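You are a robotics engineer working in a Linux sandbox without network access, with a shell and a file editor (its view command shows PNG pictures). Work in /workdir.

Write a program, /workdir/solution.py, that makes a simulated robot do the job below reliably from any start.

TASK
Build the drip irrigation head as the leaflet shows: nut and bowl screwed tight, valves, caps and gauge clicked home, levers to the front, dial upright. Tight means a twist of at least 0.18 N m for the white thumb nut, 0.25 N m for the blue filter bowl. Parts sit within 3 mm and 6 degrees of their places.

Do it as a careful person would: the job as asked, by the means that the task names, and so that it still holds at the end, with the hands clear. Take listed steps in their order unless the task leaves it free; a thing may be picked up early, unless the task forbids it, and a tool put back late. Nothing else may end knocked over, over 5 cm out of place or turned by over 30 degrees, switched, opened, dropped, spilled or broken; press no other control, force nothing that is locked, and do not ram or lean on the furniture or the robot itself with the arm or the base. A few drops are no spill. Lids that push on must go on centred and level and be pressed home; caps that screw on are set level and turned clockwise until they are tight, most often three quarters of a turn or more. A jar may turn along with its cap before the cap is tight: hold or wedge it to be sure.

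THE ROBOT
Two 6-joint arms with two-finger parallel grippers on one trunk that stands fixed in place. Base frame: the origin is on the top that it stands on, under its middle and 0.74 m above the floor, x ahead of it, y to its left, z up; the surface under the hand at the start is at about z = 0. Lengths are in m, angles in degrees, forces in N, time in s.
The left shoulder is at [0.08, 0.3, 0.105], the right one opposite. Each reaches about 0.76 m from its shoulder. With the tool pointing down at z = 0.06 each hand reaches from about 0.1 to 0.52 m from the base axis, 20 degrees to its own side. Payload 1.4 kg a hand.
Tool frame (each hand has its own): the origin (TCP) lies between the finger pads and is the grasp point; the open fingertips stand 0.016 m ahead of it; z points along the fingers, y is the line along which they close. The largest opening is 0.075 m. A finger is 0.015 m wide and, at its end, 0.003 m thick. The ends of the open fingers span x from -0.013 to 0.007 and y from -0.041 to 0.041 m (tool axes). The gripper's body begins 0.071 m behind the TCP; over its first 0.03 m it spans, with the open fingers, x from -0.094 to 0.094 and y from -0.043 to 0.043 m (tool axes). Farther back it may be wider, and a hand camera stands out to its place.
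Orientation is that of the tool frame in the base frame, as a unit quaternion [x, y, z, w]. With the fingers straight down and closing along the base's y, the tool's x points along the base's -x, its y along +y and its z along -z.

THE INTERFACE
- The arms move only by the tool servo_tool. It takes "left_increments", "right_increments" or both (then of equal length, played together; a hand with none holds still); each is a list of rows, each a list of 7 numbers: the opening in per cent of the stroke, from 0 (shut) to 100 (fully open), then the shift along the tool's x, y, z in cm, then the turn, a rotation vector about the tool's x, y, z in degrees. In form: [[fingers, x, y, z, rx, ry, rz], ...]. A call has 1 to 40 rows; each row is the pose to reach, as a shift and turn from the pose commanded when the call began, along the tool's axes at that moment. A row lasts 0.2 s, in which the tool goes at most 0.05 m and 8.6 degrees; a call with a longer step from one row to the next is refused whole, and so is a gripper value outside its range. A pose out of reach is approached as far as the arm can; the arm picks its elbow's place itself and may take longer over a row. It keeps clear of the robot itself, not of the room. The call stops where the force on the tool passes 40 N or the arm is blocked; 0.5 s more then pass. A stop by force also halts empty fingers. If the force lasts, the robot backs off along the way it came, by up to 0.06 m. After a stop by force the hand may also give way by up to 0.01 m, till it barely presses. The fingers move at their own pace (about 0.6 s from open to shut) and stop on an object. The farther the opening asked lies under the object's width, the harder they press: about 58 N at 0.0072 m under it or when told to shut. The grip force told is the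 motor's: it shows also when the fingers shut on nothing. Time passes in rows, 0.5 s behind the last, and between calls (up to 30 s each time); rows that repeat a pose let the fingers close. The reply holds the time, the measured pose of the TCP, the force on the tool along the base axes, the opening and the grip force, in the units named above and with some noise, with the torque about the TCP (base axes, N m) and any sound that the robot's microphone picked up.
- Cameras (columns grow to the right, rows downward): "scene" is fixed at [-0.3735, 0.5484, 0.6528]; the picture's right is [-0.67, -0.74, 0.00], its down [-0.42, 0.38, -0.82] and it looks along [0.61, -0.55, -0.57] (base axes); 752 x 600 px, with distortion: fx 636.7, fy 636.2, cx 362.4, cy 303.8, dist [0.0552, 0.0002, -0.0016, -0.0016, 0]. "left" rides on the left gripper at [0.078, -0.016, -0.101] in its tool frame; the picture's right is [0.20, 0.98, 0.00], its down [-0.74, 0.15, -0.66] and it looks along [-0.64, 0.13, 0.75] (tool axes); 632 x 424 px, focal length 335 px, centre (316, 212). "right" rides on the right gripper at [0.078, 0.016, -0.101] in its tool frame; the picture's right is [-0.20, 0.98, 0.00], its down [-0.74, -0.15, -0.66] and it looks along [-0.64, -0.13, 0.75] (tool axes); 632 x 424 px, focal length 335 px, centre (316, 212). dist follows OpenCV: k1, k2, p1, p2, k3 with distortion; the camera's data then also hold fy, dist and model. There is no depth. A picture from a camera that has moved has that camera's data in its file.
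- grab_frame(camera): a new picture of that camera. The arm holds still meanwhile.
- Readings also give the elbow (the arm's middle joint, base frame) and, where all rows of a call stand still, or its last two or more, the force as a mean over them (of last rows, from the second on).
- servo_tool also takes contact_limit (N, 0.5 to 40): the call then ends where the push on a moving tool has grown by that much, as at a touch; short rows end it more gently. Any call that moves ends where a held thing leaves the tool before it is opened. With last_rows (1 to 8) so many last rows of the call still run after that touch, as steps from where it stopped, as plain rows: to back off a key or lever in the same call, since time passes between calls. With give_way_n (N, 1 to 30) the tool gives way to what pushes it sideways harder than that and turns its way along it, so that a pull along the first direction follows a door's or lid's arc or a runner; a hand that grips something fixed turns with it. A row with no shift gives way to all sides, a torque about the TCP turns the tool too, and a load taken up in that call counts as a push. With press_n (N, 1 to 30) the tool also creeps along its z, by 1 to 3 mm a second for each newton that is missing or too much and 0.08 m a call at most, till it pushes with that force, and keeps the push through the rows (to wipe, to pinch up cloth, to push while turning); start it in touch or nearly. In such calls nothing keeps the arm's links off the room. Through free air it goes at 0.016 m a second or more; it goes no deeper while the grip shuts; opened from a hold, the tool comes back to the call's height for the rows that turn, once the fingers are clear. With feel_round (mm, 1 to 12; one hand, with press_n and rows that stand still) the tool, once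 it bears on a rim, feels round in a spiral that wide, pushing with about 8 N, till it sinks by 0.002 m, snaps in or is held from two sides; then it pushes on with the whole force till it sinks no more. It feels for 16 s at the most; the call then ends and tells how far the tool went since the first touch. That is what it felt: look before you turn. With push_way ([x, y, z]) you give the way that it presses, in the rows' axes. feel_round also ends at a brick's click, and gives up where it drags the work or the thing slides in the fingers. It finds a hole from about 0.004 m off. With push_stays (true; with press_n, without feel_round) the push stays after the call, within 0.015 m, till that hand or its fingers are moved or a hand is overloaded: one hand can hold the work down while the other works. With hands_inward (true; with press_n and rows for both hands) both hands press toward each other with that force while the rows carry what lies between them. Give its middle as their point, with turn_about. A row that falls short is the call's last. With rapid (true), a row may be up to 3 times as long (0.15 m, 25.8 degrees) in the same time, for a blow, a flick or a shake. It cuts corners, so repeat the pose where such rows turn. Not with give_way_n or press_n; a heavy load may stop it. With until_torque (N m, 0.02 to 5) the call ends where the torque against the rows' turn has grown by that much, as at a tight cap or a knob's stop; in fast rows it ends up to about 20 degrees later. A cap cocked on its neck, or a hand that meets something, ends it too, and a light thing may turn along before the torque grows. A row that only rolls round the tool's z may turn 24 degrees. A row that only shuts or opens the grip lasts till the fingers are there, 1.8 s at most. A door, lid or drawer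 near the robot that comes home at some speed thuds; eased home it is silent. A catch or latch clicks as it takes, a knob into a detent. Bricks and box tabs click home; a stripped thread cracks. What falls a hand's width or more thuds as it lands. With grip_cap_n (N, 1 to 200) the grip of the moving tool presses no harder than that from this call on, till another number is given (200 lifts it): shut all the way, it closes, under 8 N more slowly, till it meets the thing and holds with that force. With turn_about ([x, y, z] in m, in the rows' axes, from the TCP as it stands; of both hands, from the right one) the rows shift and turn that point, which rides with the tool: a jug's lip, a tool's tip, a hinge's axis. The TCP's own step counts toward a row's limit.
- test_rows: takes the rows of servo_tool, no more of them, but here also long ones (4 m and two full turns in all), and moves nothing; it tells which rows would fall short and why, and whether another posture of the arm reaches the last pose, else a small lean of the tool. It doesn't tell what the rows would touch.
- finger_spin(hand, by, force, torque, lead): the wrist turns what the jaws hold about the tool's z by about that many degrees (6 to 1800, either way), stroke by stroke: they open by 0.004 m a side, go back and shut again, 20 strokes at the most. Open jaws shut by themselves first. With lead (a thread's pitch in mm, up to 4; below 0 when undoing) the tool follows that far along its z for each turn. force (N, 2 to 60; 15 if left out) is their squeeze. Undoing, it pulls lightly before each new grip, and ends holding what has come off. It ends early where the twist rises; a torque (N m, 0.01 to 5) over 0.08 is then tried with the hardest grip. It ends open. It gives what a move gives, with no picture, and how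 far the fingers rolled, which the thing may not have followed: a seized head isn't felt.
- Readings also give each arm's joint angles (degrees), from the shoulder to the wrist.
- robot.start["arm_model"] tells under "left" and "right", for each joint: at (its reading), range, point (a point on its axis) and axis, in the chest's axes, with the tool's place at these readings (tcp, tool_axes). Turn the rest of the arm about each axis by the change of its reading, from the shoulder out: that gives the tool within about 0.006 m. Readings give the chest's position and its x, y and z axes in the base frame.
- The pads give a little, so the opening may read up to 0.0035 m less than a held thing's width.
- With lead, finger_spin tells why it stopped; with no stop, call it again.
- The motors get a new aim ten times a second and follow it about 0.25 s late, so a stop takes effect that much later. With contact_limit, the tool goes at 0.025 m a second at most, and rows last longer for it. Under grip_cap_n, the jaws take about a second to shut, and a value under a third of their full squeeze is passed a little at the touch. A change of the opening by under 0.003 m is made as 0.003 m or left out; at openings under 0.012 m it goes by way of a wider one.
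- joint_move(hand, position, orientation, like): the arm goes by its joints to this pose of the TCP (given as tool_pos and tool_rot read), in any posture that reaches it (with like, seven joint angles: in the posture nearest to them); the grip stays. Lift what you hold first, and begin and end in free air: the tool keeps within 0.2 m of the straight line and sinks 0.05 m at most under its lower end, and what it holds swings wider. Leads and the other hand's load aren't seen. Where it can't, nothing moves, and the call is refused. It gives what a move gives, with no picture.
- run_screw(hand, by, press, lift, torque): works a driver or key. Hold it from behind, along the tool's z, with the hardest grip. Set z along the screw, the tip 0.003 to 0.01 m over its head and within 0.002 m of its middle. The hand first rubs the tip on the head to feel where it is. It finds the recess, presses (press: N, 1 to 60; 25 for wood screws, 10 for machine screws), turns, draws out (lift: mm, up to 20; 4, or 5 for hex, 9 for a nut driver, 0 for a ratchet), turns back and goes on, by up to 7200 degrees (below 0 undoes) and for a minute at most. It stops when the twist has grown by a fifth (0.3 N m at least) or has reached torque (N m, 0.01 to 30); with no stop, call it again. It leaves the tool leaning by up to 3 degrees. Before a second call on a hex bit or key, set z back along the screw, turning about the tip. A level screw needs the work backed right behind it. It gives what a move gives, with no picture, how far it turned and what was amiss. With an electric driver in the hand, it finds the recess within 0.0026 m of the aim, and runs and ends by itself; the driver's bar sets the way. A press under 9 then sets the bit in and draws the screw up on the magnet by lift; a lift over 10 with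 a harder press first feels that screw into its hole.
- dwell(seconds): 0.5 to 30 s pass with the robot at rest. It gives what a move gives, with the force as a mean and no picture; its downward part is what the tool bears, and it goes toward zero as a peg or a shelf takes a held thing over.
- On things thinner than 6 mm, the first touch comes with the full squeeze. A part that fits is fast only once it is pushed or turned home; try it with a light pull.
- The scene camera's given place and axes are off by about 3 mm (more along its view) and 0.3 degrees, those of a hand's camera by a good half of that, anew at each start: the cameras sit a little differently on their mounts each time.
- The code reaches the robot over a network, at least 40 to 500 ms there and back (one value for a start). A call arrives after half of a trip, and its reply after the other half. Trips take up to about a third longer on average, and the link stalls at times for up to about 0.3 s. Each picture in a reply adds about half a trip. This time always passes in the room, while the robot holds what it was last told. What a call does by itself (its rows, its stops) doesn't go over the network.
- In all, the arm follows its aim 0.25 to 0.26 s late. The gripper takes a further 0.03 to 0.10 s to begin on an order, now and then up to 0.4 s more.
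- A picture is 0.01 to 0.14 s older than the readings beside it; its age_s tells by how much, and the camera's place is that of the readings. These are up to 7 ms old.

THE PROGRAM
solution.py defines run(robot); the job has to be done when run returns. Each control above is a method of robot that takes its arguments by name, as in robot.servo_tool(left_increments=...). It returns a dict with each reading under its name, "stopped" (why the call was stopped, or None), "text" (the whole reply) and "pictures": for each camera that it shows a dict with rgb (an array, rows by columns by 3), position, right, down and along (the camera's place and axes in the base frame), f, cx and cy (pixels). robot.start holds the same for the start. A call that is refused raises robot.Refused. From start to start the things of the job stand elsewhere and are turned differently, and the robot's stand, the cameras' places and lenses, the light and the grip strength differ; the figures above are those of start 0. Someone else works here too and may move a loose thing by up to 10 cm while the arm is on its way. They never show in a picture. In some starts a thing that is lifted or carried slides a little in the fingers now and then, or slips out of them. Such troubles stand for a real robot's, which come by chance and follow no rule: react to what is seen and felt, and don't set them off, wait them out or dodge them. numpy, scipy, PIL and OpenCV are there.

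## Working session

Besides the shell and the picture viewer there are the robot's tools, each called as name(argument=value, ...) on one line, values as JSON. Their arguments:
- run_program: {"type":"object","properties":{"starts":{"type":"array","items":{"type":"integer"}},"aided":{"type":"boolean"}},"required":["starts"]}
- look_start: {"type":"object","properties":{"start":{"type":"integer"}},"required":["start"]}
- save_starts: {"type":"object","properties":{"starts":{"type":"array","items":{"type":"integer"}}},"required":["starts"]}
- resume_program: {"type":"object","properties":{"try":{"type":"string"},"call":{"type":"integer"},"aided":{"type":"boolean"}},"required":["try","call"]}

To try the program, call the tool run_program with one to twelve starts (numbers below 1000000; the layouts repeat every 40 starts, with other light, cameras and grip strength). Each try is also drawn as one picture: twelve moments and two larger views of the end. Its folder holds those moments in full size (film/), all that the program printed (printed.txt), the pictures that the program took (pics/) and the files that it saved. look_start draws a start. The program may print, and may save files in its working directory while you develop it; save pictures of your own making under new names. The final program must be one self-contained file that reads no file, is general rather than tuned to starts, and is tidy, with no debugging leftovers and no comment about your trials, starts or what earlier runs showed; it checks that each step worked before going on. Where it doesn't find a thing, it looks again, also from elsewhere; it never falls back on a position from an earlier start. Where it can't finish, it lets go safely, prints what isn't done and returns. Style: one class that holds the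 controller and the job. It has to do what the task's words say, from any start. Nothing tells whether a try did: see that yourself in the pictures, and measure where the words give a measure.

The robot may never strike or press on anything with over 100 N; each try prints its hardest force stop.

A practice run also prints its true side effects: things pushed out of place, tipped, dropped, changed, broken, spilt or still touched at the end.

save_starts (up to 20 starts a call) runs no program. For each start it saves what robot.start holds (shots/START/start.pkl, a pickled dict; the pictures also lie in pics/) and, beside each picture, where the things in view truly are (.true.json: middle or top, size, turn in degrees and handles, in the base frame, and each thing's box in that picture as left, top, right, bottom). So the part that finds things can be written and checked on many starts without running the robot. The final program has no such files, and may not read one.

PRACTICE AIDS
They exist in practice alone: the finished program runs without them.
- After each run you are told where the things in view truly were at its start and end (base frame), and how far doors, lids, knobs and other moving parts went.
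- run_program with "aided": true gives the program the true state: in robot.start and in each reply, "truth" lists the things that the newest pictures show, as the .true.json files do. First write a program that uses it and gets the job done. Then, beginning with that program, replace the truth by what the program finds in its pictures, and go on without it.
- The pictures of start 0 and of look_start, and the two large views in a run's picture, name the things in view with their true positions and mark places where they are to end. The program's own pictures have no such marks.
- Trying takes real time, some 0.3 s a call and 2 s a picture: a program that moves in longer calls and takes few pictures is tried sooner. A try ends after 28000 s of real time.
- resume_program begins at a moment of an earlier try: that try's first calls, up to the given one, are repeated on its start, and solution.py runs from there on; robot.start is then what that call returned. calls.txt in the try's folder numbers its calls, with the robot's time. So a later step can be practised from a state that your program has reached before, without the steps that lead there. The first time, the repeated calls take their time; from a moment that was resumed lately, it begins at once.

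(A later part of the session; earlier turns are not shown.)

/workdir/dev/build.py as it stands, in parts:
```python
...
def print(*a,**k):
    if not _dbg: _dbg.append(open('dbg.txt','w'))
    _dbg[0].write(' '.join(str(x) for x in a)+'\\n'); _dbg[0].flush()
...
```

```bash
cd /workdir && sed -n 272,312p src/40_job.py; cat src/30_arm.py
```

```text
        A joint at rest sticks and then jumps. With the elbow still, these jumps don't throw the tool aside.
        """
        q = q.copy()
        for _ in range(3):
            now = apply(self.tool_of(arm, q), point)
            q[[0, 1, 3]] += np.linalg.solve(jacobian(arm.base, q, now)[:3, [0, 1, 3]], place - now)
        return q

    def approach(self, arm, goal, point, height, within):
        """Brings the tool's point that high over its place at the goal, all joints taking a short run-up."""
        place = apply(goal, point) + height * Z
        q = self.with_elbow_still(arm, self.angles_for(arm, goal), point, place)
        before = self.angles_for(arm, shifted(self.tool_of(arm, q), 0.008 * Z))
        run_up = np.where(q >= before, 1, -1) * np.maximum(np.abs(q - before), RUN_UP)
        run_up[[0, 4, 5]] = np.where(np.abs(q - before) < RUN_UP / 2, RUN_UP, run_up)[[0, 4, 5]]
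        path = self.line_to(arm, self.tool_of(arm, q - run_up), point)[:-1] + [q - run_up, q - 0.5 * run_up, q]
        if self.follow(arm, path, 0.5, hold=2)["stopped"]:
            raise Trouble("the %s hand ran into something" % arm.name)
        self.trim(arm, point, place, within)

    def sink(self, arm, point, place, then=(), touching=True):
        """Lowers the tool's point to the place with the elbow still, and goes on through the postures then."""
        now = apply(self.tool_of(arm), point)
        path = [self.with_elbow_still(arm, arm.q, point, now + share * (place - now)) for share in (0.5, 1)]
        return self.follow(arm, path + list(then), 0.25, 2, touching)

    def trim(self, arm, point, place, within):
        """Moves the tool's point sideways over the place, by the two joints that run smoothly enough for that."""
        for _ in range(4):
            now = apply(self.tool_of(arm), point)
            self.robot.note("miss", miss=place - now)  # dev
            if length((place - now)[:2]) < within:
                return
            step = np.zeros(6)
            step[[0, 3]] = np.linalg.lstsq(jacobian(arm.base, arm.q, now)[:2, [0, 3]], (place - now)[:2], rcond=None)[0]
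            step = np.clip(step, -1.2 * DEG, 1.2 * DEG)
            turned = (np.abs(step) > 0.06 * DEG) & (np.sign(step) != arm.way)
            arm.way = np.where(turned, np.sign(step), arm.way)
            lead = np.where(turned, 0.8 * np.where(step > 0, arm.lags[1], arm.lags[0]), arm.aim - arm.q)
            self.drive(arm, [arm.q + step + lead], hold=2)
        self.robot.note("miss", miss=place - apply(self.tool_of(arm), point))  # dev


# ---------------------------------------------------------------- the arms

JOINT_AXES = (2, 1, 1, 1, 0, 2)
LINKS = np.array([[20, 0, 0], [0, 0, 264], [-60, 0, 245], [0, 0, 74], [0, 0, 0], [44, 0, 166.3]]) * MM
LOWEST = np.array([-120, -80, 14, -87, -85, -117]) * DEG
HIGHEST = np.array([120, 110, 172, 87, 85, 117]) * DEG
EASY_RANGE = np.array([[-116, -42, 35, -83, -81, -113], [116, 106, 168, 83, 81, 113]]) * DEG
STIFFNESS = np.array([80, 80, 80, 10, 10, 10.0])
FRICTION = np.array([0.35, 0.9, 0.85, 0.65, 0.6, 0.55]) * DEG
RUN_UP = np.array([0.6, 1.0, 1.0, 1.0, 0.8, 0.8]) * DEG
BACKLASH = 0.15 * DEG
FLEX = 0.3 * MM
STROKE = 0.075
PADS = np.array([0, 0, 8]) * MM
TIPS = np.array([0, 0, 13.3]) * MM
FINGERTIP_BALLS = 18
SPINS = np.arange(0, 360, 15) * DEG
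SEEK = np.vstack([np.zeros((2, 3)), 0.002 * heading(np.arange(5) * 144 * DEG)])
UNITS = np.r_[[MM] * 3, [DEG] * 3]  # dev

# How far the truth may lie from the readings: the joints' zeros, sag, play and scale, then the places of
# the arm's foot and of its camera. What they leave unexplained changes from posture to posture.
ERROR_SPREAD = np.r_[np.array([1.2, 1.5, 1.5, 2.5, 2.5, 3]) * DEG, np.array([0.01, 0.1, 0.1, 0.4, 0.4, 0.4]) * DEG,
                     np.full(6, 0.15 * DEG), np.full(6, 0.002), np.array([8, 8, 4]) * MM, np.array([0.7, 0.7, 1]) * DEG,
                     np.full(3, 1.7 * MM), np.full(3, 0.2 * DEG)]
UNEXPLAINED = spread([0.5 * MM] * 3, [0.12 * DEG] * 3)


def forward(base, q):
    """Tool poses for the joint angles, with a point on each joint's axis and its direction."""
    point, axes, points, ways = np.broadcast_to(base, q.shape[:-1] + (3,)), np.eye(3), [], []
    for joint, axis in enumerate(JOINT_AXES):
        axes = axes @ about(axis, q[..., joint])
        points.append(point)
        ways.append(axes[..., axis])
        point = point + axes @ LINKS[joint]
    return pose(point, axes), np.stack(points, -2), np.stack(ways, -2)


def backward(base, tool):
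    """Joint angles for tool poses, elbow up. A pose out of reach gives a stretched arm."""
    axes = tool[..., :3, :3]
    wrist = tool[..., :3, 3] - axes @ LINKS[5] - base
    yaw = np.arctan2(wrist[..., 1], wrist[..., 0])
    local = about(2, -yaw) @ axes
    pitch = np.arctan2(local[..., 0, 2], local[..., 2, 2]) % (2 * np.pi)
    out = length(wrist[..., :2]) - LINKS[0, 0] - LINKS[3, 2] * np.sin(pitch)
    up = wrist[..., 2] - LINKS[3, 2] * np.cos(pitch)
    upper, fore = length(LINKS[1:3])
    bend = np.arccos(np.clip((out ** 2 + up ** 2 - upper ** 2 - fore ** 2) / (2 * upper * fore), -1, 1))
    shoulder = np.arctan2(out, up) - np.arctan2(fore * np.sin(bend), upper + fore * np.cos(bend))
    elbow = bend - np.arctan2(LINKS[2, 0], LINKS[2, 2])
    return np.stack([yaw, shoulder, elbow, pitch - shoulder - elbow, -np.arcsin(np.clip(local[..., 1, 2], -1, 1)),
                     np.arctan2(local[..., 1, 0], local[..., 1, 1])], -1)


def jacobian(base, q, pivot=None):
    """Twist about the pivot, or about the tool, that a turn of each joint makes."""
    tool, points, ways = forward(base, q)
    pivot = tool[..., :3, 3] if pivot is None else pivot
    return np.swapaxes(np.concatenate([np.cross(ways, pivot[..., None, :] - points), ways], -1), -1, -2)


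def raised(q, angle):
    """The posture with the shoulder turned up by that angle, and no joint near the end of its range."""
    return np.clip(q - angle * np.eye(6)[1], *EASY_RANGE)


def parked_posture(arm, swing=55 * DEG):
    return np.array([swing * arm.side, -20 * DEG, 100 * DEG, 70 * DEG, 0, 0])


def room_in_joints(q):
    """Angle that is left to the nearest end of a joint's range."""
    return np.minimum(q - LOWEST, HIGHEST - q).min(-1) - np.maximum(35 * DEG - q[..., 2], 0)


def error_causes(q, play):
    """What each joint's error grows with: nothing, its load, its last way of turning and its angle."""
    tool, points, ways = forward(np.zeros(3), q)
    centres = np.stack([points[..., 1, :], points[..., 1:3, :].mean(-2), points[..., 2:4, :].mean(-2),
                        points[..., 3, :], points[..., 4, :], points[..., 5, :] + 0.07 * tool[..., :3, 2]], -2)
    masses = np.array([0, 1.5, 1.0, 0.45, 0.4, 0.7])[:, None]
    beyond = np.cumsum((masses * centres)[..., ::-1, :], -2)[..., ::-1, :] - np.cumsum(masses[::-1], 0)[::-1] * points
    load = (np.cross(beyond, -9.81 * Z) * ways).sum(-1)
    return np.stack([np.ones_like(q), load, play + 0 * q, q - np.array([0, 30, 90, 50, 0, 0]) * DEG], -2)


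def true_angles(errors, q, play):
    return q + (errors[:24].reshape(4, 6) * error_causes(q, play)).sum(-2)


def camera_model(arm, q, play, pivot):
    """Camera poses by the arm's error model, and the twist about the pivot that each error adds."""
    angles = true_angles(arm.errors, q, play)
    tool = motion(arm.base, arm.errors[24:30]) @ forward(arm.base, angles)[0]
    camera = tool @ nudged(arm.mount, arm.errors[30:])
    by_joint = jacobian(arm.base, angles, pivot)[..., None, :] * error_causes(q, play)[..., None, :, :]
    slopes = [by_joint.reshape(q.shape[:-1] + (6, 24))]
    for origin, axes in ((arm.base, np.eye(3) + 0 * tool[..., :3, :3]), (camera[..., :3, 3], tool[..., :3, :3])):
        swing = np.cross(axes, (pivot - origin)[..., None], axis=-2)
        slopes += [np.concatenate([axes, 0 * axes], -2), np.concatenate([swing, axes], -2)]
    return camera, np.concatenate(slopes, -1)


def calibrate(arm):
    """Fits the arm's error model to all that its camera has seen of the fixtures."""
    q, play, pivot, guess, information, pull = (np.array(column) for column in zip(*arm.sightings))
    blur = np.linalg.inv(np.eye(6) + information @ UNEXPLAINED)
    weight, prior = blur @ information, np.diag(ERROR_SPREAD ** -2.0)
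    for _ in range(3):
        camera, slopes = camera_model(arm, q, play, pivot)
        drift = twist_between(pose(pivot), camera @ inverse(guess) @ pose(pivot))
        left = pull - np.einsum("nij,nj->ni", information, drift)
        force = np.einsum("nij,nj->ni", blur, left)
        strain = np.einsum("ni,nij,nj->n", force, np.linalg.pinv(weight, 1e-9), force)
        trust = 1 / (1 + strain / 30) if len(q) > 3 else np.ones(len(q))
        trust[-1] = max(trust[-1], 0.3)
        arm.doubt = np.linalg.inv(prior + np.einsum("n,nia,nij,njb->ab", trust, slopes, weight, slopes, optimize=True))
        step = arm.doubt @ (np.einsum("n,nia,ni->a", trust, slopes, force) - prior @ arm.errors)
        arm.errors = arm.errors + step
    rest = np.linalg.solve(information[-1] + np.linalg.inv(UNEXPLAINED), left[-1] - information[-1] @ slopes[-1] @ step)
    arm.local = SimpleNamespace(q=q[-1], pivot=pivot[-1], twist=rest)


def hand_balls(gap, side):
    """Balls (x, y, z and radius, in the tool frame) that cover the fingers, the gripper and its camera."""
    finger = [(x, y, z, r) for z, y, r, xs in ((12.5, 1.5, 1.5, (-5, 0, 5.5)), (5, 2, 2.5, (-10, -3, 4.5)),
                                              (-4, 3, 3.5, (-17, -7, 3.5)), (-18, 4.5, 5, (-26, -12, 2)),
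                                              (-34, 7.5, 8, (-36, -18, -1)), (-52, 11, 11.5, (-48, -26, -4)))
              for x in xs]
    balls = [(x, sign * (y + gap / 2 / MM), z, r) for x, y, z, r in finger for sign in (-1, 1)]
    balls += [(x, y, -82, 16) for x in (-79, -47, -14) for y in (-28, 0, 28)]
    balls += [(-95, y, -68, 10) for y in (-36, -12, 12, 36)]
    balls += [(-44, 0, z, 36) for z in (-110, -140)]
    balls += [(80, -16 * side, -104, 21), (48, -11 * side, -108, 12), (20, -6 * side, -108, 12)]
    return np.array(balls) * MM


def link_balls(points):
    """Centres and radii of balls that cover the arm from its upper link to its wrist."""
    shares = ((1, 0.7, 42), (2, 0, 52), (2, 0.33, 45), (2, 0.66, 40), (3, 0, 46), (4, 0, 58))
    centres = [points[..., k, :] + share * (points[..., k + 1, :] - points[..., k, :]) for k, share, _ in shares]
    return np.stack(centres, -2), np.array([radius for _, _, radius in shares]) * MM


def hull_planes(points):
    planes = ConvexHull(np.array(points) * MM).equations
    return planes[np.unique(planes.round(4), axis=0, return_index=True)[1]]


def hand_screens(tool, gap):
    """The fingers and their carriage as convex sets of planes: what they hide from the hand's camera."""
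    levels = ((17.5, (-8, 9), 4.5), (-12, (-31, 9), 9), (-55, (-62, 9), 26), (-72, (-62, 9), 28))
    screens = [hull_planes([(x, y, z) for x in (-95, 8) for y in (-75, 75) for z in (-61, -92)])]
    for sign in (-1, 1):
        for section in (levels[:2], levels[1:]):
            screens.append(hull_planes([(x, sign * (gap / 2 / MM + y), z)
                                        for z, xs, thick in section for x in xs for y in (-1.5, thick)]))
    return [planes @ inverse(tool) for planes in screens]


def load_balls(kind, grasp):
    heights = np.arange(0.003, kind.height, 0.015)
    radius = kind.shape["half"][:, :2].max()
    return np.c_[apply(grasp, np.outer(heights, Z)), np.full(len(heights), max(radius, 0.014))]


def grasps_of(kind):
    """Tool poses in the part's frame, by their turn about its axis and their tilt, and what speaks against each.

    The fingers close across the part's axis, or on the ends of a short part. The ring is taken by its wall,
    with either finger inside.
    """
    if kind is RING:
        sides = pose(np.outer([1, -1], 0.026 * Y) - TIPS)
        return pose(0.004 * Z, about(2, SPINS) @ about(1, np.pi))[:, None] @ sides, np.zeros((len(SPINS), 2))
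    spin, tilt = lattice(SPINS, np.arange(-175, 181, 5) * DEG).T
    beyond = 0.0015 + 0.006 * np.abs(np.cos(tilt)) + 0.007 * np.abs(np.sin(tilt))
    height = np.where(np.cos(tilt) >= 0, np.maximum(kind.grip, kind.free[0] + beyond),
                      np.minimum(kind.grip, kind.free[1] - beyond))
    tools = pose(np.outer(height, Z), about(2, spin) @ about(1, np.pi - tilt)) @ pose(-PADS)
    balls = hand_balls(kind.width + 0.008, 0)
    room = distance_to(kind.shape, apply(tools, balls[:, :3]).reshape(-1, 3)).reshape(len(tools), -1) - balls[:, 3]
    costs = np.where(room.min(1) > 0, 2 * np.maximum(1 - room.min(1) / 0.003, 0), np.inf)
    costs += 1.5 * kind.lever * (1 - np.cos(spin))
    tools, costs = tools.reshape(len(SPINS), -1, 4, 4), costs.reshape(len(SPINS), -1)
    if kind.height > 0.04:
        return tools, costs
    endwise = pose(kind.middle, about(2, SPINS)[:, None] @ about(0, np.array([-90, 90]) * DEG)) @ pose(-PADS)
    return np.concatenate([tools, endwise], 1), np.c_[costs, np.full((len(SPINS), 2), 3.0)]


def span_of(kind, grasp):
    """How thick the part is between the fingers."""
    return kind.height if abs(grasp[2, 1]) > 0.7 and kind is not RING else kind.width


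def opening_for(kind, grasp):
    return 0.022 if kind is RING else min(span_of(kind, grasp) + 0.014, STROKE)


def centred(kind, held):
    """A part's pose in the tool frame once the closing fingers have lined it up."""
    if kind is RING:
        return shifted(held, (np.sign(held[1, 3]) * 0.0265 - held[1, 3]) * Y)
    axis = held[:3, 2]
    endwise = abs(axis[1]) > 0.7
    aligned = unit(axis * ([0, 1, 0] if endwise else [1, 0, 1]))
    pinched = held[:3, 3] + axis * (kind.height / 2 if endwise else (PADS - held[:3, 3]) @ axis)
    return motion(pinched, np.r_[-pinched[1] * Y, np.cross(axis, aligned)]) @ held


def drawn_back(tool):
    """The tool's pose a hand's width up and back, from where its camera sees the place that it was at."""
    return shifted(tool, 0.02 * Z + 0.038 * unit(Z - tool[:3, 2]))


def make_place(kind, p, rims=(), final=False, pushed=False, drop=0.0):
    """Where a part can rest, with the heights of the rims that it passes on its way there and the turns it may not have."""
    fits = np.array([lowest_point(placed(kind.shape, p @ pose(axes=about(2, spin)))) > -0.002 for spin in SPINS])
    if final and kind.turns:
        fits = np.arange(len(SPINS)) % (len(SPINS) // kind.turns) == 0
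    return SimpleNamespace(kind=kind, pose=shifted(p, drop * Z), rims=list(rims), final=final, pushed=pushed,
                           barred=np.where(fits, 0.5 * drop / MM, np.inf), rise=max([0.02] + [rim + 0.008 - p[2, 3] for rim in rims]))
```

```bash
cd /workdir && cat dev/brief.py; grep -n "== red valve" -A22 runs/030_start84/dbg.txt | cut -c1-220
```

```text
"""brief.py RUN START 'from regex' n [skip regex]: compact log lines"""
import sys,re
L=open('/workdir/runs/%s_start%s/dbg.txt'%tuple(sys.argv[1:3])).read().splitlines()
pat,_,k=sys.argv[3].partition('#'); idx=[i for i,l in enumerate(L) if re.search(pat,l)][int(k or 0)]
skip=sys.argv[5] if len(sys.argv)>5 else 'zzzz'; n=0
for l in L[idx:]:
    if re.search(skip,l): continue
    l=re.sub(r'-?\d+\.\d+',lambda m:('%.2f' if abs(float(m[0]))<1 and ('load' in l[:7] and m.start()<10 or 'firm' in l or 'score' in l and m.start()<35 or 'stroke' in l) else '%.1f')%float(m[0]),l)
    if '--slid' not in sys.argv: l=re.sub(r'slid (\S+) \[.*?\]',r's\1',l)
    l=re.sub(r'(\d)\.(?=[ \]])',r'\1',l); l=re.sub(r'\s+',' ',l).replace('[ ','[').replace(' ]',']').replace('| T d=','T').replace(' yaw ',' y').replace(' tilt ',' t')
    print(l.strip()[:170]); n+=1
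    if n>=int(sys.argv[4]): break
167:== red valve t 1080 cpu 26 wall 1306
168-  seen red valve q 2.8 turn_known True | T d=[ 0.  0. -1.] yaw -90 tilt 0 z 8
169-  plan right 0.6 lean 1 change [-1.19  1.13 -1.8   0.33 -1.13 -0.23]
170-  at grasp [-0.21  0.36  0.34 -0.59 -0.84  0.39] -0.10000000000000009
171-  load 0.09 0.7 [ 0.72 -0.02  0.19  0.06  0.34  0.64] slid 0.25 [ 5.92  0.2   4.92  0.12 -1.44  7.38] | T d=[ -3.   1. -20.] yaw -95 tilt 7 z 55
172-  to final [274.81 -84.63  46.  ] lean 1
173-  load 0.09 1.2 [ 1.24  0.04  0.27 -0.01  0.58 -1.22] slid 0.14 [-3.81 -0.35 -5.42  0.09  0.11 -1.63] | T d=[ -3.   1. -19.] yaw -95 tilt 8 z 54
174-    ! 1113.6 stopped in row 3 (right hand): the held thing left the tool; the commanded pose is now the measured one None [0.3 0.5 1.7]
175-Trouble: the red valve slipped out of the fingers.
176-Trouble: the right arm fell short.
177-Trouble: the right arm fell short.
178-Trouble: the right arm fell short.
179-Trouble: the right arm fell short.
180-Trouble: the right arm fell short.
181-Trouble: the right arm fell short.
182-Trouble: the right arm fell short.
183-Trouble: the right arm fell short.
184-Trouble: the right arm fell short.
185-Trouble: the right arm fell short.
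186-Trouble: the right arm fell short.
187-Trouble: the right arm fell short.
188-Trouble: the right arm fell short.
189-Trouble: the right arm fell short.
```

```bash
cd /workdir && cat > dev/raw.py <<'EOF'
"""raw.py RUN t0 t1 [n]: calls with their reply text"""
import sys,glob,pickle,numpy as np
np.set_printoptions(precision=1,suppress=True,linewidth=200)
L=pickle.load(open(glob.glob('/workdir/runs/%s*/log.pkl'%sys.argv[1])[0],'rb')); t0,t1=map(float,sys.argv[2:4]); W=int(sys.argv[4]) if len(sys.argv)>4 else 300
for i,(n,kw,r) in enumerate(L):
    if 't' in r and t0<=r['t']<=t1:
        k=[k for k in kw if k.endswith('increments')]
        nm=k[0].split('_')[0] if k else kw.get('hand','left')
        print('%.1f'%r['t'],n,nm,len(kw[k[0]]) if k else kw,np.array(kw[k[0]][-1]) if k else '',r[nm+'_joint angles'],'gap %.1f'%(r[nm+'_finger_gap']*1e3),r[nm+'_ft_force'])
        a=[x[1] for x in L[i+1:i+2] if x[0]=='note:aim']
        if a: print('    aim',a[0]['aim']*57.296,'q',a[0]['q']*57.296)
        tx=r['text'].split('\n')[0]
        if W: print('    ',tx[:W])
EOF
python3 dev/raw.py 030_start84 1098 1124 330
```

```text
1099.6 servo_tool right 6 [ 0.  -0.3 -0.  -4.2  0.1 -1.1  0. ] [-3.9, 22.4, 0.0, 84.7, 69.2, 90.1, -5.2] gap 10.0 [-0.2, 0.2, -2.2]
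    aim [-4.  21.6 82.7 71.1  0.5 -4.8] q [-3.9 22.4 84.7 69.2  0.1 -5.2]
     t: 1099.6
1103.4 servo_tool right 15 [ 0.  14.  24.8 -3.6 -2.6  3.9  0.2] [41.3, 8.2, 0.0, 93.4, 74.9, 88.7, 40.0] gap 9.6 [-1.9, -2.9, 4.9]
    aim [41.4 10.2 93.1 75.2 -0.9 40.8] q [41.3  8.2 93.4 74.9 -1.3 40. ]
     t: 1103.4
1106.4 servo_tool right 8 [ 0.  -0.7  0.1  0.3 -2.  -4.7 -0.1] [41.2, 5.4, 0.0, 96.3, 72.4, 88.7, 40.0] gap 9.6 [1.4, -0.7, 11.6]
    aim [41.5  7.  97.  69.5  0.6 40.8] q [41.2  5.4 96.3 72.4 -1.3 40. ]
     t: 1106.4
1107.7 servo_tool right 3 [ 0.  -0.7  0.   0.1 -0.7 -1.   0.8] [40.9, 5.4, 0.0, 96.3, 72.4, 88.8, 40.0] gap 9.6 [-0.4, -0.4, 9.2]
    aim [40.7  7.  97.  68.3  0.6 40.8] q [40.9  5.4 96.3 72.4 -1.2 40. ]
     t: 1107.7
1109.0 servo_tool right 3 [ 0.  -0.5  0.2  0.1 -0.7 -0.9  0.4] [40.8, 5.3, 0.0, 96.3, 72.4, 88.8, 40.1] gap 9.6 [-1.3, -0.5, 11.6]
    aim [40.3  7.  97.  67.1  0.6 40.8] q [40.8  5.4 96.3 72.4 -1.2 40.1]
     t: 1109.0
1110.4 servo_tool right 3 [ 0.  -0.5  0.2  0.1 -0.7 -0.9  0.3] [40.7, 5.3, 0.0, 96.4, 72.3, 88.8, 40.2] gap 9.6 [-0.7, -0.2, 11.7]
    aim [40.   7.  97.  65.9  0.6 40.8] q [40.7  5.3 96.4 72.3 -1.2 40.2]
     t: 1110.4
1111.7 servo_tool right 3 [ 0.  -0.5  0.2  0.1 -0.8 -0.9  0.2] [40.4, 5.2, 0.0, 96.5, 72.1, 88.6, 40.2] gap 9.6 [-0.5, -0.2, 13.0]
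    aim [39.8  7.  97.  64.7  0.6 40.8] q [40.4  5.2 96.5 72.1 -1.4 40.2]
     t: 1111.7
1113.6 servo_tool right 3 [ 0.  -0.5  0.2  0.1 -0.7 -1.   0.3] [39.9, 6.1, 0.0, 97.6, 63.5, 89.9, 40.2] gap 0.0 [0.3, 0.5, 1.7]
    aim [39.5  7.  97.  63.5  0.6 40.8] q [39.8  6.1 97.6 63.5 -0.1 40.2]
     t: 1113.6
1114.9 servo_tool right 2 [26.7  0.   0.   0.   0.   0.   0. ] [39.9, 6.1, 0.0, 97.5, 63.4, 89.9, 40.2] gap 20.0 [-0.1, -0.1, 0.0]
    aim [39.8  6.1 97.6 63.5 -0.1 40.2] q [39.9  6.1 97.5 63.4 -0.1 40.2]
     t: 1114.9
1117.4 servo_tool right 9 [26.7 -1.4  1.2 -5.5 -0.   0.   0. ] [40.0, 7.8, 0.0, 82.5, 76.1, 89.8, 40.1] gap 20.0 [-3.4, -2.6, -2.3]
    aim [39.9  8.9 81.3 77.  -0.1 40.2] q [40.   7.8 82.5 76.1 -0.2 40.1]
     t: 1117.4
1119.8 servo_tool right 7 [100.    9.5  -1.6  -5.4  -0.9 -10.4 -30.3] [60.6, -11.2, 0.0, 92.9, 77.6, 100.4, 29.9] gap 75.1 [1.1, 1.8, 2.2]
    aim [ 60.7 -11.8  93.7  78.   11.1  29.2] q [ 60.6 -11.2  92.9  77.6  10.4  29.9]
     t: 1119.8
1122.9 servo_tool right 5 [100.    7.    2.   -5.  -17.1  11.9   8.4] [59.3, -22.1, 0.0, 97.3, 84.5, 80.5, 35.4] gap 75.1 [0.2, 1.4, 2.7]
    aim [ 58.9 -22.7  98.1  85.4 -10.4  35.9] q [ 59.3 -22.1  97.3  84.5  -9.5  35.4]
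     t: 1122.9
```

```bash
cd /workdir && python3 dev/raw.py 030_start84 1090 1099 0; python3 - <<'EOF'
import pickle,glob
L=pickle.load(open('/workdir/runs/030_start84/log.pkl','rb'))
import numpy as np
np.set_printoptions(precision=1,suppress=True,linewidth=200)
c=0
for i,(n,kw,r) in enumerate(L):
    if 't' in r and 1123<r['t']<1140:
        print(r['t'],n,{k:(np.array(v[-1]) if k.endswith('ments') else v) for k,v in kw.items()},r['right_joint angles'],r['left_joint angles'])
        print('   ',[l for l in r['text'].split('\n') if ':' not in l[:22] or 'reach' in l or 'stop' in l])
        a=[x[1] for x in L[i+1:i+2] if x[0]=='note:aim']
        if a: print('    aim',a[0]['aim']*57.296,'q',a[0]['q']*57.296)
        c+=1
        if c>5: break
EOF
cat src/10_models.py
```

```text
1091.4 servo_tool right 9 [49.3  0.5 -0.5  4.6  2.2 -1.   0.4] [-4.2, 20.2, 0.0, 90.2, 64.3, 90.0, -5.5] gap 36.6 [1.5, -1.0, 2.3]
    aim [-3.9 21.  89.6 64.6  0.5 -4.8] q [-4.2 20.2 90.2 64.3  0.  -5.5]
1092.7 servo_tool right 3 [49.3 -0.2  0.3  0.  -0.  -0.3 -0.5] [-3.9, 20.2, 0.0, 90.2, 64.1, 90.0, -5.4] gap 36.6 [0.5, -1.2, 1.1]
    aim [-3.4 21.  89.6 64.3  0.5 -4.8] q [-3.9 20.2 90.2 64.1  0.  -5.4]
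1094.0 servo_tool right 3 [49.3 -0.   0.1  0.  -0.  -0.1 -0.2] [-3.6, 20.2, 0.0, 90.3, 64.0, 89.9, -5.2] gap 36.6 [0.0, -0.2, 0.8]
    aim [-3.2 21.  89.6 64.2  0.5 -4.8] q [-3.6 20.2 90.3 64.  -0.1 -5.2]
1095.8 servo_tool right 5 [49.3 -0.  -0.5  1.5 -0.1  1.7  0.9] [-3.9, 22.6, 0.0, 90.4, 63.4, 90.0, -5.2] gap 36.6 [-2.8, 1.3, 0.7]
    aim [-4.1 23.5 89.6 63.4  0.5 -4.8] q [-3.9 22.6 90.4 63.4  0.  -5.2]
1097.7 servo_tool right 5 [0. 0. 0. 0. 0. 0. 0.] [-3.9, 22.6, 0.0, 90.4, 63.3, 90.0, -5.2] gap 21.8 [-0.4, 0.6, 2.5]
    aim [-4.1 23.5 89.6 63.4  0.5 -4.8] q [-3.9 22.6 90.4 63.3 -0.  -5.2]
1131.2 servo_tool {'right_increments': array([  49.3,   -9.6,   11.6,   23.3,   33. ,   35.1, -123.8])} [91.3, 31.0, 0.0, 72.8, 74.6, 108.3, -65.8] [-56.7, -21.5, 0.0, 100.9, 70.3, 89.9, -0.6]
    ['right hand out of reach, approached as far as the arm can: row 29 (row 29: the arm would meet the other arm; short by 0.019 m and 7.0 degrees)', "right joints allow a turn about the tool's z of: [0.0, -50.0]"]
    aim [ 92.2  46.7  59.6  83.7  25.6 -54.9] q [ 91.3  31.   72.8  74.6  18.3 -65.8]
1132.1 joint_move {'hand': 'right', 'position': [0.14138222224841757, 0.09838996024456113, 0.11140204408707477], 'orientation': [0.9670969833863411, -0.19813578548045255, 0.1520968219716203, -0.048292773612794035]} [91.3, 31.0, 0.0, 72.4, 74.9, 108.5, -65.6] [-56.7, -21.5, 0.0, 100.9, 70.3, 89.9, -0.6]
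    []
1133.3 servo_tool {'right_increments': array([49.3,  1.1, -1. , -6.1,  5.5, -0.6,  2.5])} [91.3, 31.0, 0.0, 71.7, 75.2, 108.5, -65.6] [-56.7, -21.5, 0.0, 100.9, 70.3, 89.9, -0.6]
    ['right hand out of reach, approached as far as the arm can: row 2 (row 2: the arm would meet the other arm; short by 0.009 m and 0.0 degrees)', "right joints allow a turn about the tool's z of: [0.0, -50.0]"]
    aim [ 92.7  28.2  63.4  81.8  20.2 -63.7] q [ 91.3  31.   71.7  75.2  18.5 -65.6]
1134.2 joint_move {'hand': 'right', 'position': [0.14203564346359507, 0.10020752482039658, 0.11687017118411933], 'orientation': [0.9661722867628578, -0.20061793268321096, 0.15288736970180997, -0.05374950756059962]} [91.2, 31.0, 0.0, 71.7, 75.1, 108.5, -65.7] [-56.7, -21.5, 0.0, 100.9, 70.3, 89.9, -0.6]
    []
1135.1 servo_tool {'right_increments': array([49.3,  1.1, -1. , -5.8,  5.3, -0.7,  2.3])} [91.2, 31.0, 0.0, 71.7, 75.1, 108.5, -65.7] [-56.7, -21.5, 0.0, 100.9, 70.3, 89.9, -0.6]
    ['right hand out of reach, approached as far as the arm can: row 1 (row 1: the arm would meet the other arm; short by 0.006 m and 1.0 degrees)', "right joints allow a turn about the tool's z of: [0.0, -50.0]"]
    aim [ 92.6  28.3  62.5  82.   20.2 -63.8] q [ 91.2  31.   71.7  75.1  18.5 -65.7]
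1136.1 joint_move {'hand': 'right', 'position': [0.14233416352250694, 0.10036476165633626, 0.11667544139683944], 'orientation': [0.9662182910486472, -0.20071789976851429, 0.1523995620211605, -0.05393433276964546]} [91.2, 31.0, 0.0, 71.7, 75.1, 108.5, -65.7] [-56.7, -21.5, 0.0, 100.9, 70.3, 89.9, -0.6]
    []

# ---------------------------------------------------------------- shapes (in mm)

COLOURS = {"bench": (185, 172, 140), "orange": (225, 128, 48), "rubber": (165, 62, 45), "wood": (180, 132, 80),
           "grey": (82, 82, 85), "black": (45, 44, 44), "white": (215, 210, 200), "steel": (150, 150, 155),
           "red": (185, 50, 45), "blue": (48, 88, 175), "yellow": (205, 165, 45), "green": (42, 122, 55),
           "bowl": (75, 120, 175), "brass": (170, 135, 60)}
SOLID = np.dtype([("centre", float, 3), ("axes", float, (3, 3)), ("half", float, 3), ("round", bool),
                  ("bore", float), ("colour", float, 3), ("shiny", bool), ("traced", bool), ("top_light", float)])


def rod(span, radius, colour, at=(0, 0), bore=0.0, axis=2, traced=True):
    """A cylinder along an axis; at holds its place along the two axes that follow."""
    axes = np.roll(np.eye(3), (axis + 1) % 3, 0)
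    centre = axes @ [at[0], at[1], np.mean(span)] * MM
    half = np.array([radius, radius, (span[1] - span[0]) / 2]) * MM
    return np.array([(centre, axes, half, True, bore * MM, COLOURS[colour], colour == "steel", traced, 0.24)], SOLID)


def block(xs, ys, zs, colour, traced=True):
    spans = np.array([xs, ys, zs], float) * MM
    half = np.abs(spans[:, 1] - spans[:, 0]) / 2
    return np.array([(spans.mean(1), np.eye(3), half, False, 0, COLOURS[colour], colour == "steel", traced, 0.24)], SOLID)


def joined(*shapes):
    return np.concatenate(shapes) if shapes else np.zeros(0, SOLID)


def placed(shape, p):
    result = shape.copy()
    result["centre"] = apply(p, shape["centre"])
    result["axes"] = p[:3, :3] @ shape["axes"]
    return result


def in_shadow(shape):
    """The shape as it looks between the fingers, which keep the light from above off it."""
    result = shape.copy()
    result["colour"], result["top_light"] = 0.6 * shape["colour"], 0
    return result


def beam(start, end, radius, colour="black"):
    """A cylinder between two points that are given in metres."""
    way = unit(end - start)
    across = unit(np.cross(way, [0.6, 0.48, 0.64]))
    shape = rod((0, length(end - start) / MM), radius, colour, traced=False)
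    return placed(shape, pose(start, np.c_[across, np.cross(way, across), way]))


def distance_to(solids, points, limit=0.09):
    """Distance from each point to the nearest solid, told exactly up to the limit."""
    result = np.full(len(points), limit)
    if not len(points):
        return result
    extent = np.einsum("nij,nj->ni", np.abs(solids["axes"]), solids["half"]) + limit
    low, high = solids["centre"] - extent, solids["centre"] + extent
    x, y, z = np.ascontiguousarray(points.T)
    for k in np.nonzero(((low < points.max(0)) & (high > points.min(0))).all(1))[0]:
        near = np.nonzero((z < high[k, 2]) & (x > low[k, 0]) & (x < high[k, 0]) & (y > low[k, 1]) & (y < high[k, 1]))[0]
        local = np.abs((points[near] - solids["centre"][k]) @ solids["axes"][k])
        if solids["round"][k]:
            local[:, 0], local[:, 1] = np.hypot(local[:, 0], local[:, 1]), 0
        beyond = local - solids["half"][k]
        result[near] = np.minimum(result[near], length(np.maximum(beyond, 0)) + np.minimum(beyond.max(1), 0))
    return result


# The manifold's middle is the origin of the fixtures, and the middle of its foot that of a part.
FILTER_Y, GAUGE_Y = 135, 50
SOCKET_Y = {"red": -20, "blue": -72, "yellow": -124, "green": -176}
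RACK_HOLES = np.array([[130, y, 8] for y in (-45, -125, -190, -255, -320)]) * MM
RACK_TOPS = np.array([[130, y, 21.3] for y in (-85, -157, -222, -287)]) * MM
RING_STAND = np.array([-20, 290, 12]) * MM
BENCH_TOP = np.array([[-360, -585], [500, 585]]) * MM
FIXTURES = joined(
    block((-44.2, 44.2), (-219.5, 219.5), (0, 7.1), "steel"),
    rod((-196.8, 190.7), 14, "grey", (24, 0), axis=1),
    rod((190.7, 215.1), 16.2, "blue", (24, 0), axis=1),
    rod((-212.9, -196.8), 16.1, "grey", (24, 0), axis=1),
    rod((7.1, 48.4), 31.9, "grey", (0, FILTER_Y)),
    rod((48.4, 70), 24.4, "grey", (0, FILTER_Y)),
    rod((70, 124.5), 7.7, "black", (0, FILTER_Y)),
    rod((124.5, 137.3), 3.8, "black", (0, FILTER_Y)),
    rod((30, 56.6), 12, "grey", (0, GAUGE_Y), 6.5),
    *[rod((30, 41.4), 12, "grey", (0, y)) for y in SOCKET_Y.values()],
    *[rod((41.4, 57), 12.3, colour, (0, y), 6.5) for colour, y in SOCKET_Y.items()],
    *[block((13.2 * side, 23 * side), (y - 5, y + 5), (7.1, 28.8), "black") for side in (-1, 1) for y in (87, -46, -150)],
    block((114, 146), (-340.3, -19.7), (0, 21.3), "wood"),
    block((118.6, 141.4), (-19.7, 1.2), (0, 2.8), "steel"),
    block((118.6, 141.4), (-361.2, -340.3), (0, 2.8), "steel"),
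    rod((0, 10.6), 27, "wood", (-20, 290)),
    rod((10.6, 15.9), 21.2, "wood", (-20, 290)),
    block((-31.4, -8.6), (242.5, 337.5), (0, 2.8), "steel"))


def lowest_point(shape):
    """Height of the shape's lowest point."""
    slope = np.abs(shape["axes"][:, 2]) * shape["half"]
    reach = np.where(shape["round"], length(slope[:, :2]) + slope[:, 2], slope.sum(1))
    return (shape["centre"][:, 2] - reach).min()


def part_kind(name, colour, shape, height, width, grip, free, rests, turns=0, squeeze=200, rolls=(0,), racked=False):
    """A kind of part, known by its colour.

    It is gripped across its width at the height grip, and the fingertips may go where its height lies within
    free. It rests on the bench at the tilts given and looks the same in so many turns about its axis (0 for any).
    """
    resting = []
    for tilt in rests:
        for roll in rolls if tilt % 180 else (0,):
            p = pose(axes=about(1, tilt * DEG) @ about(2, roll * DEG)) @ pose([0, 0, -height / 2 * MM])
            resting.append(shifted(p, -lowest_point(placed(shape, p)) * Z))
    return SimpleNamespace(name=name, colour=colour, shape=shape, height=height * MM, width=width * MM, grip=grip * MM,
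                           free=np.array(free) * MM, rests=resting, turns=turns, squeeze=squeeze, racked=racked,
                           lever=len(rolls) > 1, middle=np.array([0, 0, height / 2]) * MM)


def valve_kind(colour):
    shape = joined(rod((0, 14.2), 6.1, "black"), rod((14.2, 39.4), 11.1, "black"), rod((39.4, 54.9), 11.2, colour),
                   rod((54.9, 66.3), 5.6, "black"), rod((-17.1, -5), 7.5, colour, (0, 26.3), axis=0),
                   block((-26.1, -17.1), (-2.1, 2.1), (16.3, 37.8), colour))
    return part_kind(colour + " valve", colour, shape, 68, 23, 47, (39, 90), (90, 0), turns=1,
                     rolls=(-100, 0, 100), racked=True)


def ring_poses(foot, ways):
    """The ring round a post: level at the foot, or cocked in one of the ways (tilt, height, shift to the low side)."""
    cocked = [pose(foot * [1, 1, 0] + MM * (height * Z - shift * high), turn(tilt * DEG * np.cross(high, Z)))
              for high in heading(np.arange(0, 360, 30) * DEG) for tilt, height, shift in ways]
    return np.array([pose(foot), *(cocked @ pose(-RING.middle))])


RING = part_kind("ring", "rubber", rod((0, 5.5), 29.4, "rubber", bore=24.9), 6, 4.5, 4, (-3, 6), (0,))
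PACK = part_kind("pack", "orange", rod((0, 13.2), 20.8, "orange", bore=8.4), 14, 42, 8, (0, 14), (0, 90), squeeze=20)
NUT = part_kind("nut", "white", rod((0, 14), 18, "white", bore=3.9), 15, 36, 8, (0, 15), (0, 90), squeeze=35)
CAP = part_kind("cap", "white", joined(rod((0, 11), 11.4, "white", bore=6.5), rod((11, 16.5), 11.4, "white")),
                18, 23, 9, (0, 18), (0, 90, 180))
BOWL = part_kind("bowl", "bowl", joined(rod((0, 22.3), 29.2, "black", bore=25), rod((22.3, 94.6), 28.2, "bowl"),
                                        rod((94.6, 97.1), 28.2, "black"), rod((97.1, 109.4), 6.7, "black")),
                 111, 57, 66, (0, 111), (0, 90.7))
GAUGE = part_kind("gauge", "black", joined(rod((0, 13.2), 6.2, "brass"), rod((13.2, 27.2), 9, "brass"),
                                           rod((27.2, 43.4), 23.6, "black"), rod((43.4, 43.8), 21.7, "white")),
                  44, 48, 35, (14, 44), (0, 57, 90, 180), turns=1, racked=True)
HEAD = part_kind("head", "black", joined(rod((0, 13), 12.6, "black", bore=6.5), rod((13, 20.8), 12.6, "black"),
                                         *[rod((20.8, 31), 1.7, "black", (x, y)) for x in (-5.5, 5.5) for y in (-5.5, 5.5)]),
                 32, 26, 11, (0, 32), (0, 90, 180), turns=4)
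VALVES = {colour: valve_kind(colour) for colour in SOCKET_Y}
KINDS = (BOWL, *VALVES.values(), RING, PACK, GAUGE, HEAD, NUT, CAP)
RING_ON_STAND = ring_poses(RING_STAND, ((15, 17, 2), (29, 20, 5.5)))
RING_ON_NECK = ring_poses(np.array([0, FILTER_Y, 50]) * MM, ((10, 58, 0), (12, 66, 0), (22, 67, 1.5), (31, 67.5, 4)))

MAST = joined(rod((0, 50), 52, "steel", traced=False), rod((50, 100), 40, "black", traced=False),
              beam(np.array([0, 0, 0.07]), np.array([-0.3, 0, 0.75]), 30))
ARM_FOOT = joined(rod((0, 150), 46, "black", (8, 0), traced=False), block((-42, 42), (-104, 104), (0, 8), "black", False))
FOOT_GUARD = block((-45, 45), (-110, 110), (0, 60), "black", False)
HAND = joined(block((-95, 10), (-70, 70), (-100, -55), "black", False), block((-45, 10), (-55, 55), (-55, 18), "black", False),
              rod((-170, -100), 42, "black", (-44, 0), traced=False), block((10, 102), (-38, 38), (-126, -84), "black", False))

LEAFLET_LEAN = pose(axes=about(1, 28 * DEG))
LEAFLET = joined(placed(block((-3, 12), (-213, 213), (0, 302), "white", False), LEAFLET_LEAN),
                 block((120, 195), (-213, 213), (0, 215), "white", False),
                 block((5, 195), (-213, 213), (0, 10), "white", False))
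LEAFLET_PRINT = (" .+...++.........+...       ",
                 " ...  ...... ..  ....       ",
                 ".     ..    ...    ++     ..",
                 "                            ",
                 "          +                 ",
                 " ##++.    +                 ",
                 "   ..+. .+#..  .+..    +.   ",
                 "      ....++++   .. .  .. . ",
                 ".    .++  .+.... ....     # ",
                 " ..                         ",
                 " ..      .     + .+.  . ... ",
                 " +.      ...  .#+... +#++.. ",
                 " ..+++. .#+..    ..+   ..+. ",
                 "     ..  ...+.......        ",
                 "    #         .. .          ",
                 "   .#  .      ............. ",
                 "   ##++++++   +####+####### ",
                 "  .########   +############ ",
                 "     ..+###+  ............  ",
                 "... ........................")
```

```bash
cd /workdir && cat > dev/short.py <<'EOF'
"""short.py RUN: the calls that fell short"""
import sys,glob,pickle,numpy as np,re
np.set_printoptions(precision=1,suppress=True,linewidth=200)
for f in sorted(glob.glob('/workdir/runs/%s*/log.pkl'%sys.argv[1])):
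    try: L=pickle.load(open(f,'rb'))
    except Exception as e: continue
    c=0
    for i,(n,kw,r) in enumerate(L):
        if 't' in r and 'out of reach' in r['text']:
            nm=[k for k in kw if k.endswith('increments')][0].split('_')[0]
            a=[x[1] for x in L[i+1:i+2] if x[0]=='note:aim']
            c+=1
            if c<=int(sys.argv[2]):
                print(f.split('/')[-2],r['t'],nm,len(kw[nm+'_increments']),re.findall(r'can: (.*)',r['text'])[0][:130],'aim',a[0]['aim']*57.296,'q',a[0]['q']*57.296,'tcp',r[nm+'_tool_pos'])
EOF
python3 dev/short.py 030 7 | grep -v start84; python3 dev/short.py 02 1 | cut -c1-330
```

```text
030_start102 900.6 left 31 row 12 (row 12: the arm can't take that pose from this posture; short by 0.02 m and 3.0 degrees) aim [-32.4  30.3  77.1  59.9   2.2   1.4] q [-63.5 -42.2  76.4  55.9 -17.9 -29.8] tcp [0.1628, 0.1616, 0.4983]
030_start103 1296.5 right 17 row 15 (row 15: the arm would meet the robot's body; short by 0.015 m and 3.0 degrees) aim [-30.2 -52.4 155.6  30.  -22.3 -24.5] q [-27.9 -51.2 153.2  31.5 -24.1 -25. ] tcp [0.268, -0.3526, 0.089]
030_start103 1298.4 right 10 row 2 (row 2: the arm would meet the robot's body; short by 0.004 m and 0.0 degrees) aim [-32.1 -52.6 138.8  47.5 -27.4 -28.7] q [-27.5 -50.2 150.8  32.5 -23.7 -24.8] tcp [0.2713, -0.3538, 0.0989]
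030_start103 1307.3 right 10 row 1 (row 1: the arm would meet the robot's body; short by 0.004 m and 2.0 degrees) aim [-17.4 -46.7 163.6  16.   -7.8 -22.1] q [-26.5 -46.5 150.8  32.9 -18.5 -23.5] tcp [0.2663, -0.3626, 0.0833]
030_start103 1308.2 right 13 row 1 (row 1: the arm would meet the robot's body; short by 0.012 m and 2.0 degrees) aim [-29.3 -48.4 136.6  48.5 -21.4 -26.8] q [-26.5 -46.5 150.8  32.9 -18.5 -23.5] tcp [0.2663, -0.3626, 0.0832]
030_start103 1315.5 right 10 row 7 (row 7: the arm would meet the robot's body; short by 0.01 m and 0.0 degrees) aim [-27.8 -45.2 147.4  39.2 -21.8 -26.3] q [-25.7 -43.3 152.4  32.1 -20.  -25. ] tcp [0.2641, -0.3544, 0.0644]
030_start103 1317.3 right 10 row 2 (row 2: the arm would meet the robot's body; short by 0.006 m and 0.0 degrees) aim [-28.6 -46.1 138.4  48.6 -22.8 -28.5] q [-25.5 -43.5 150.9  32.9 -20.  -24.8] tcp [0.2672, -0.3549, 0.0734]
030_start95 131.8 left 9 row 4 (row 4: the arm would meet the robot's body; short by 0.004 m and 1.0 degrees) aim [ 59.6 -33.  148.2  51.9   9.3  39. ] q [ 58.8 -34.5 144.8  56.5   7.7  37.8] tcp [0.13, 0.4242, 0.0501]
030_start95 233.2 left 9 row 4 (row 4: the arm would meet the robot's body; short by 0.013 m and 3.0 degrees) aim [-44.   -6.6 141.9  66.1 -11.3  22.7] q [-44.4  -6.4 136.9  73.1 -12.3  21. ] tcp [0.1563, 0.2769, 0.0567]
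030_start95 249.4 left 3 row 1 (row 1: the arm would meet the robot's body; short by 0.004 m and 1.0 degrees) aim [  7.2 -30.6 148.   62.    5.  -27.7] q [  6.8 -30.5 147.3  61.1   4.5 -28.2] tcp [0.1653, 0.2787, 0.0361]
030_start95 260.8 left 9 row 3 (row 3: the arm would meet the robot's body; short by 0.004 m and 1.0 degrees) aim [-43.8  -6.3 142.4  66.2 -11.4  22.5] q [-44.7  -6.9 137.1  74.2 -12.1  21.3] tcp [0.1528, 0.2792, 0.0591]
030_start95 277.5 left 3 row 1 (row 1: the arm would meet the robot's body; short by 0.003 m and 1.0 degrees) aim [  7.6 -30.3 147.8  62.    5.1 -27.8] q [  6.6 -30.7 147.3  61.2   4.4 -28.3] tcp [0.1647, 0.2781, 0.0362]
030_start95 291.1 left 9 row 4 (row 4: the arm would meet the robot's body; short by 0.013 m and 2.0 degrees) aim [-42.9  -6.7 142.3  66.3 -11.5  23.1] q [-44.5  -5.7 137.4  72.9 -12.2  20.8] tcp [0.154, 0.278, 0.0546]
030_start95 310.3 left 9 row 4 (row 4: the arm would meet the robot's body; short by 0.012 m and 2.0 degrees) aim [-43.3  -6.3 142.   66.  -11.5  22.8] q [-44.4  -6.4 137.1  73.3 -12.4  21.2] tcp [0.1554, 0.2784, 0.0567]
026_start40 515.6 left 38 row 8 (row 8: the arm would meet the robot's body; short by 0.042 m and 7.0 degrees) aim [-69.1 -19.7 131.   52.6   3.2   2.7] q [ 55.3 -64.4  82.4  78.9  10.8  -1.9] tcp [0.1043, 0.3066, 0.3986]
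026_start50 1273.5 right 5 row 3 (row 3: the arm would meet the robot's body; short by 0.006 m and 1.0 degrees) aim [100.8  -9.7 145.8  29.5  47.4  74.4] q [100.2 -13.7 146.5  30.   46.1  72.3] tcp [0.1087, -0.0572, 0.0256]
026_start56 890.9 left 34 row 9 (row 9: the arm can't take that pose from this posture; short by 0.012 m and 3.0 degrees) aim [  0.4  12.  101.7  57.3  -5.7 -29.5] q [-42.7 -52.9 100.6  81.2   4.4  15.4] tcp [0.1411, 0.224, 0.2896]
026_start73 319.5 left 13 row 7 (row 7: joint 4 at its end (1 is at the shoulder); short by 0.017 m and 7.0 degrees) aim [-29.7 -21.2 107.6  78.9   8.7  27.8] q [-40.5 -47.4 115.5  87.5 -14.5  16. ] tcp [0.1616, 0.2837, 0.2024]
```

```bash
cd /workdir; python3 dev/brief.py 030 118 '== gauge' 14 zzzz --slid; echo; python3 dev/brief.py 030 100 '== head#2' 60 'over rim|sunk'
```

```text
== gauge t 824 cpu 27 wall 1097
seen gauge q 4.3 turn_known True T[-0 0 2] y176 t68 z -15
plan left 10.1 lean 51 change [0.5 2.4 -3 -0.4 1.7 -1.5]
at grasp [-0.1 0.9 -1.6 -0.2 -0.0 -0.1] -0.6
load 0.84 2.5 [-0.4 -0.5 -0.7 0.8 -1.8 0.2] slid 0.8 [-0.4 -0.5 -0.7 0.8 -1.9 0.2] T[-1 -0 1] y-90 t5 z 70
Trouble: the gauge cannot be put anywhere as it is held.
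Trouble: the gauge cannot be put anywhere as it is held.
Trouble: the gauge cannot be put anywhere as it is held.
Trouble: the gauge cannot be put anywhere as it is held.
Trouble: the gauge cannot be put anywhere as it is held.
GAVE UP gauge
Trouble: the gauge cannot be put anywhere as it is held.
Trouble: the gauge cannot be put anywhere as it is held.
Trouble: the gauge cannot be put anywhere as it is held.

== head t 1212 cpu 38 wall 1670
seen head q 3.2 turn_known False T[-0 1 1] y-58 t90 z 0
plan left 13.6 lean 1 change [1.5 2.9 -2.0 -0.4 -1.3 -0.5]
at grasp [1.2 -0.1 0.2 -0.0 0.0 -0.7] 0.7
load 0.77 1.7 [0.7 0.4 -0.9 0.1 0.3 -0.2] s0.8 T[1 -0 -1] y98 t90 z 25
to spare [125.9 50.8 12.6] lean 3
down [0.2 1.2 0.6 0.1 0.7 0.5] 5.5 T[1 1 0] y-128 t90 z 0
seen head q 3.7 turn_known True T[1 -1 -0] y-113 t89 z -3
plan left 9.0 lean 50 change [4.1 0.7 -4.9 0.9 0.8 -0.6]
at grasp [2.8 -0.1 0.1 0.1 -0.2 0.3] 0.2
load 0.80 1.8 [1.3 0.3 -0.1 0.0 -0.0 0.0] s0.9 T[-0 -0 -1] y82 t1 z 49
to spare [357.6 187.7 21.3] lean 40
down [0.3 -2.2 2.8 -1.4 0.6 0.7] 4.2 T[1 -3 1] y85 t2 z 22
down [-0.1 -2.6 2.6 -1.4 0.6 0.6] 4.3 T[1 -3 1] y85 t2 z 22
down [0.3 -3.2 2.5 -1.7 0.4 0.6] 6.3 T[1 -4 1] y85 t2 z 22
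seen head q 0.6 turn_known True T[2 -7 1] y85 t0 z 22
Trouble: the head is not where it was seen.
seen head q 1.0 turn_known False T[3 -17 25] y85 t0 z 22
Trouble: the head is not where it was seen.
seen head q 0.6 turn_known False T[1 -4 1] y85 t0 z 22
Trouble: the head is not where it was seen.
seen head q 3.3 turn_known False T[0 0 0] y-52 t90 z 0
plan left 14.2 lean 6 change [0.0 4.2 1.8 0.1 -0.8 -0.2]
at grasp [2.8 0.7 0.5 0.7 0.2 -0.6] -0.1
look left score 0.00 n 0 reach 6 surprise 0.0 moved [0 -0 0 0 0 0]
load 0.63 1.7 [1.1 0.2 -0.6 0.2 0.2 -0.1] s0.7 T[-1 -1 1] y-89 t89 z 22
to spare [0.5 576.2 12.6] lean 5
down [-0.5 0.7 -0.0 0.7 0.0 0.2] 3.4 T[1 1 0] y-57 t90 z -1
look left score 0.00 n 0 reach 6 surprise 0.0 moved [-0 -0 -0 0 0 0]
seen head q 4.0 turn_known False T[-0 1 -0] y-61 t89 z -4
plan left 8.8 lean 33 change [0.7 -0.7 -6.1 0.7 1.2 0.6]
at grasp [-0.4 -1.8 -1.1 -0.0 0.4 -0.2] -0.3
load 0.48 0.8 [0.1 0.1 -0.4 0.1 0.7 0.2] s0.6 T[1 -1 0] y126 t3 z 46
to spare [357.3 115.7 21.3] lean 56
down [1.3 -1.9 0.7 -0.8 -0.4 -0.2] 3.5 T[3 -3 1] y127 t1 z 22
seen head q 0.6 turn_known False T[4 -2 1] y127 t0 z 22
Trouble: the head is not where it was seen.
Trouble: the head cannot be gripped where it lies.
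GAVE UP head
== head t 1421 cpu 65 wall 1850
look left score 0.00 n 0 reach 6 surprise 0.0 moved [0 0 -0 0 0 0]
look left score 0.00 n 7 reach 6 surprise 0.0 moved [-0 -0 0 0 0 0]
look left score 0.00 n 0 reach 6 surprise 0.0 moved [-0 -0 0 0 0 0]
look left score 0.00 n 0 reach 6 surprise 0.0 moved [0 0 -0 0 0 0]
look left score 0.00 n 0 reach 6 surprise 0.0 moved [0 0 -0 0 0 0]
look right score 0.00 n 0 reach 11 surprise 0.0 moved [-0 0 0 0 0 0]
look right score 0.00 n 0 reach 9 surprise 0.0 moved [0 0 0 0 0 0]
look left score 0.00 n 0 reach 6 surprise 0.0 moved [0 0 -0 0 0 0]
look left score 0.47 n 40 reach 6 surprise 1.5 moved [0 0 -0 0 0 0]
Trouble: no head is to be seen.
look left score 0.00 n 0 reach 6 surprise 0.0 moved [0 0 0 0 0 0]
look right score 0.49 n 27 reach 9 surprise 1.2 moved [-0 -0 0 0 0 0]
look right score 0.00 n 0 reach 7 surprise 0.0 moved [0 0 0 0 0 0]
look right score 0.00 n 0 reach 9 surprise 0.0 moved [-0 -0 0 0 0 0]
look left score 0.00 n 0 reach 6 surprise 0.0 moved [0 0 -0 0 0 0]
look left score 0.00 n 0 reach 6 surprise 0.0 moved [-0 -0 -0 0 0 0]
look left score 0.00 n 0 reach 6 surprise 0.0 moved [0 0 0 0 0 0]
look left score 0.00 n 0 reach 6 surprise 0.0 moved [-0 -0 -0 0 0 0]
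look left score 0.00 n 0 reach 6 surprise 0.0 moved [0 0 -0 0 0 0]
look left score 0.00 n 0 reach 6 surprise 0.0 moved [-0 0 0 0 0 0]
```

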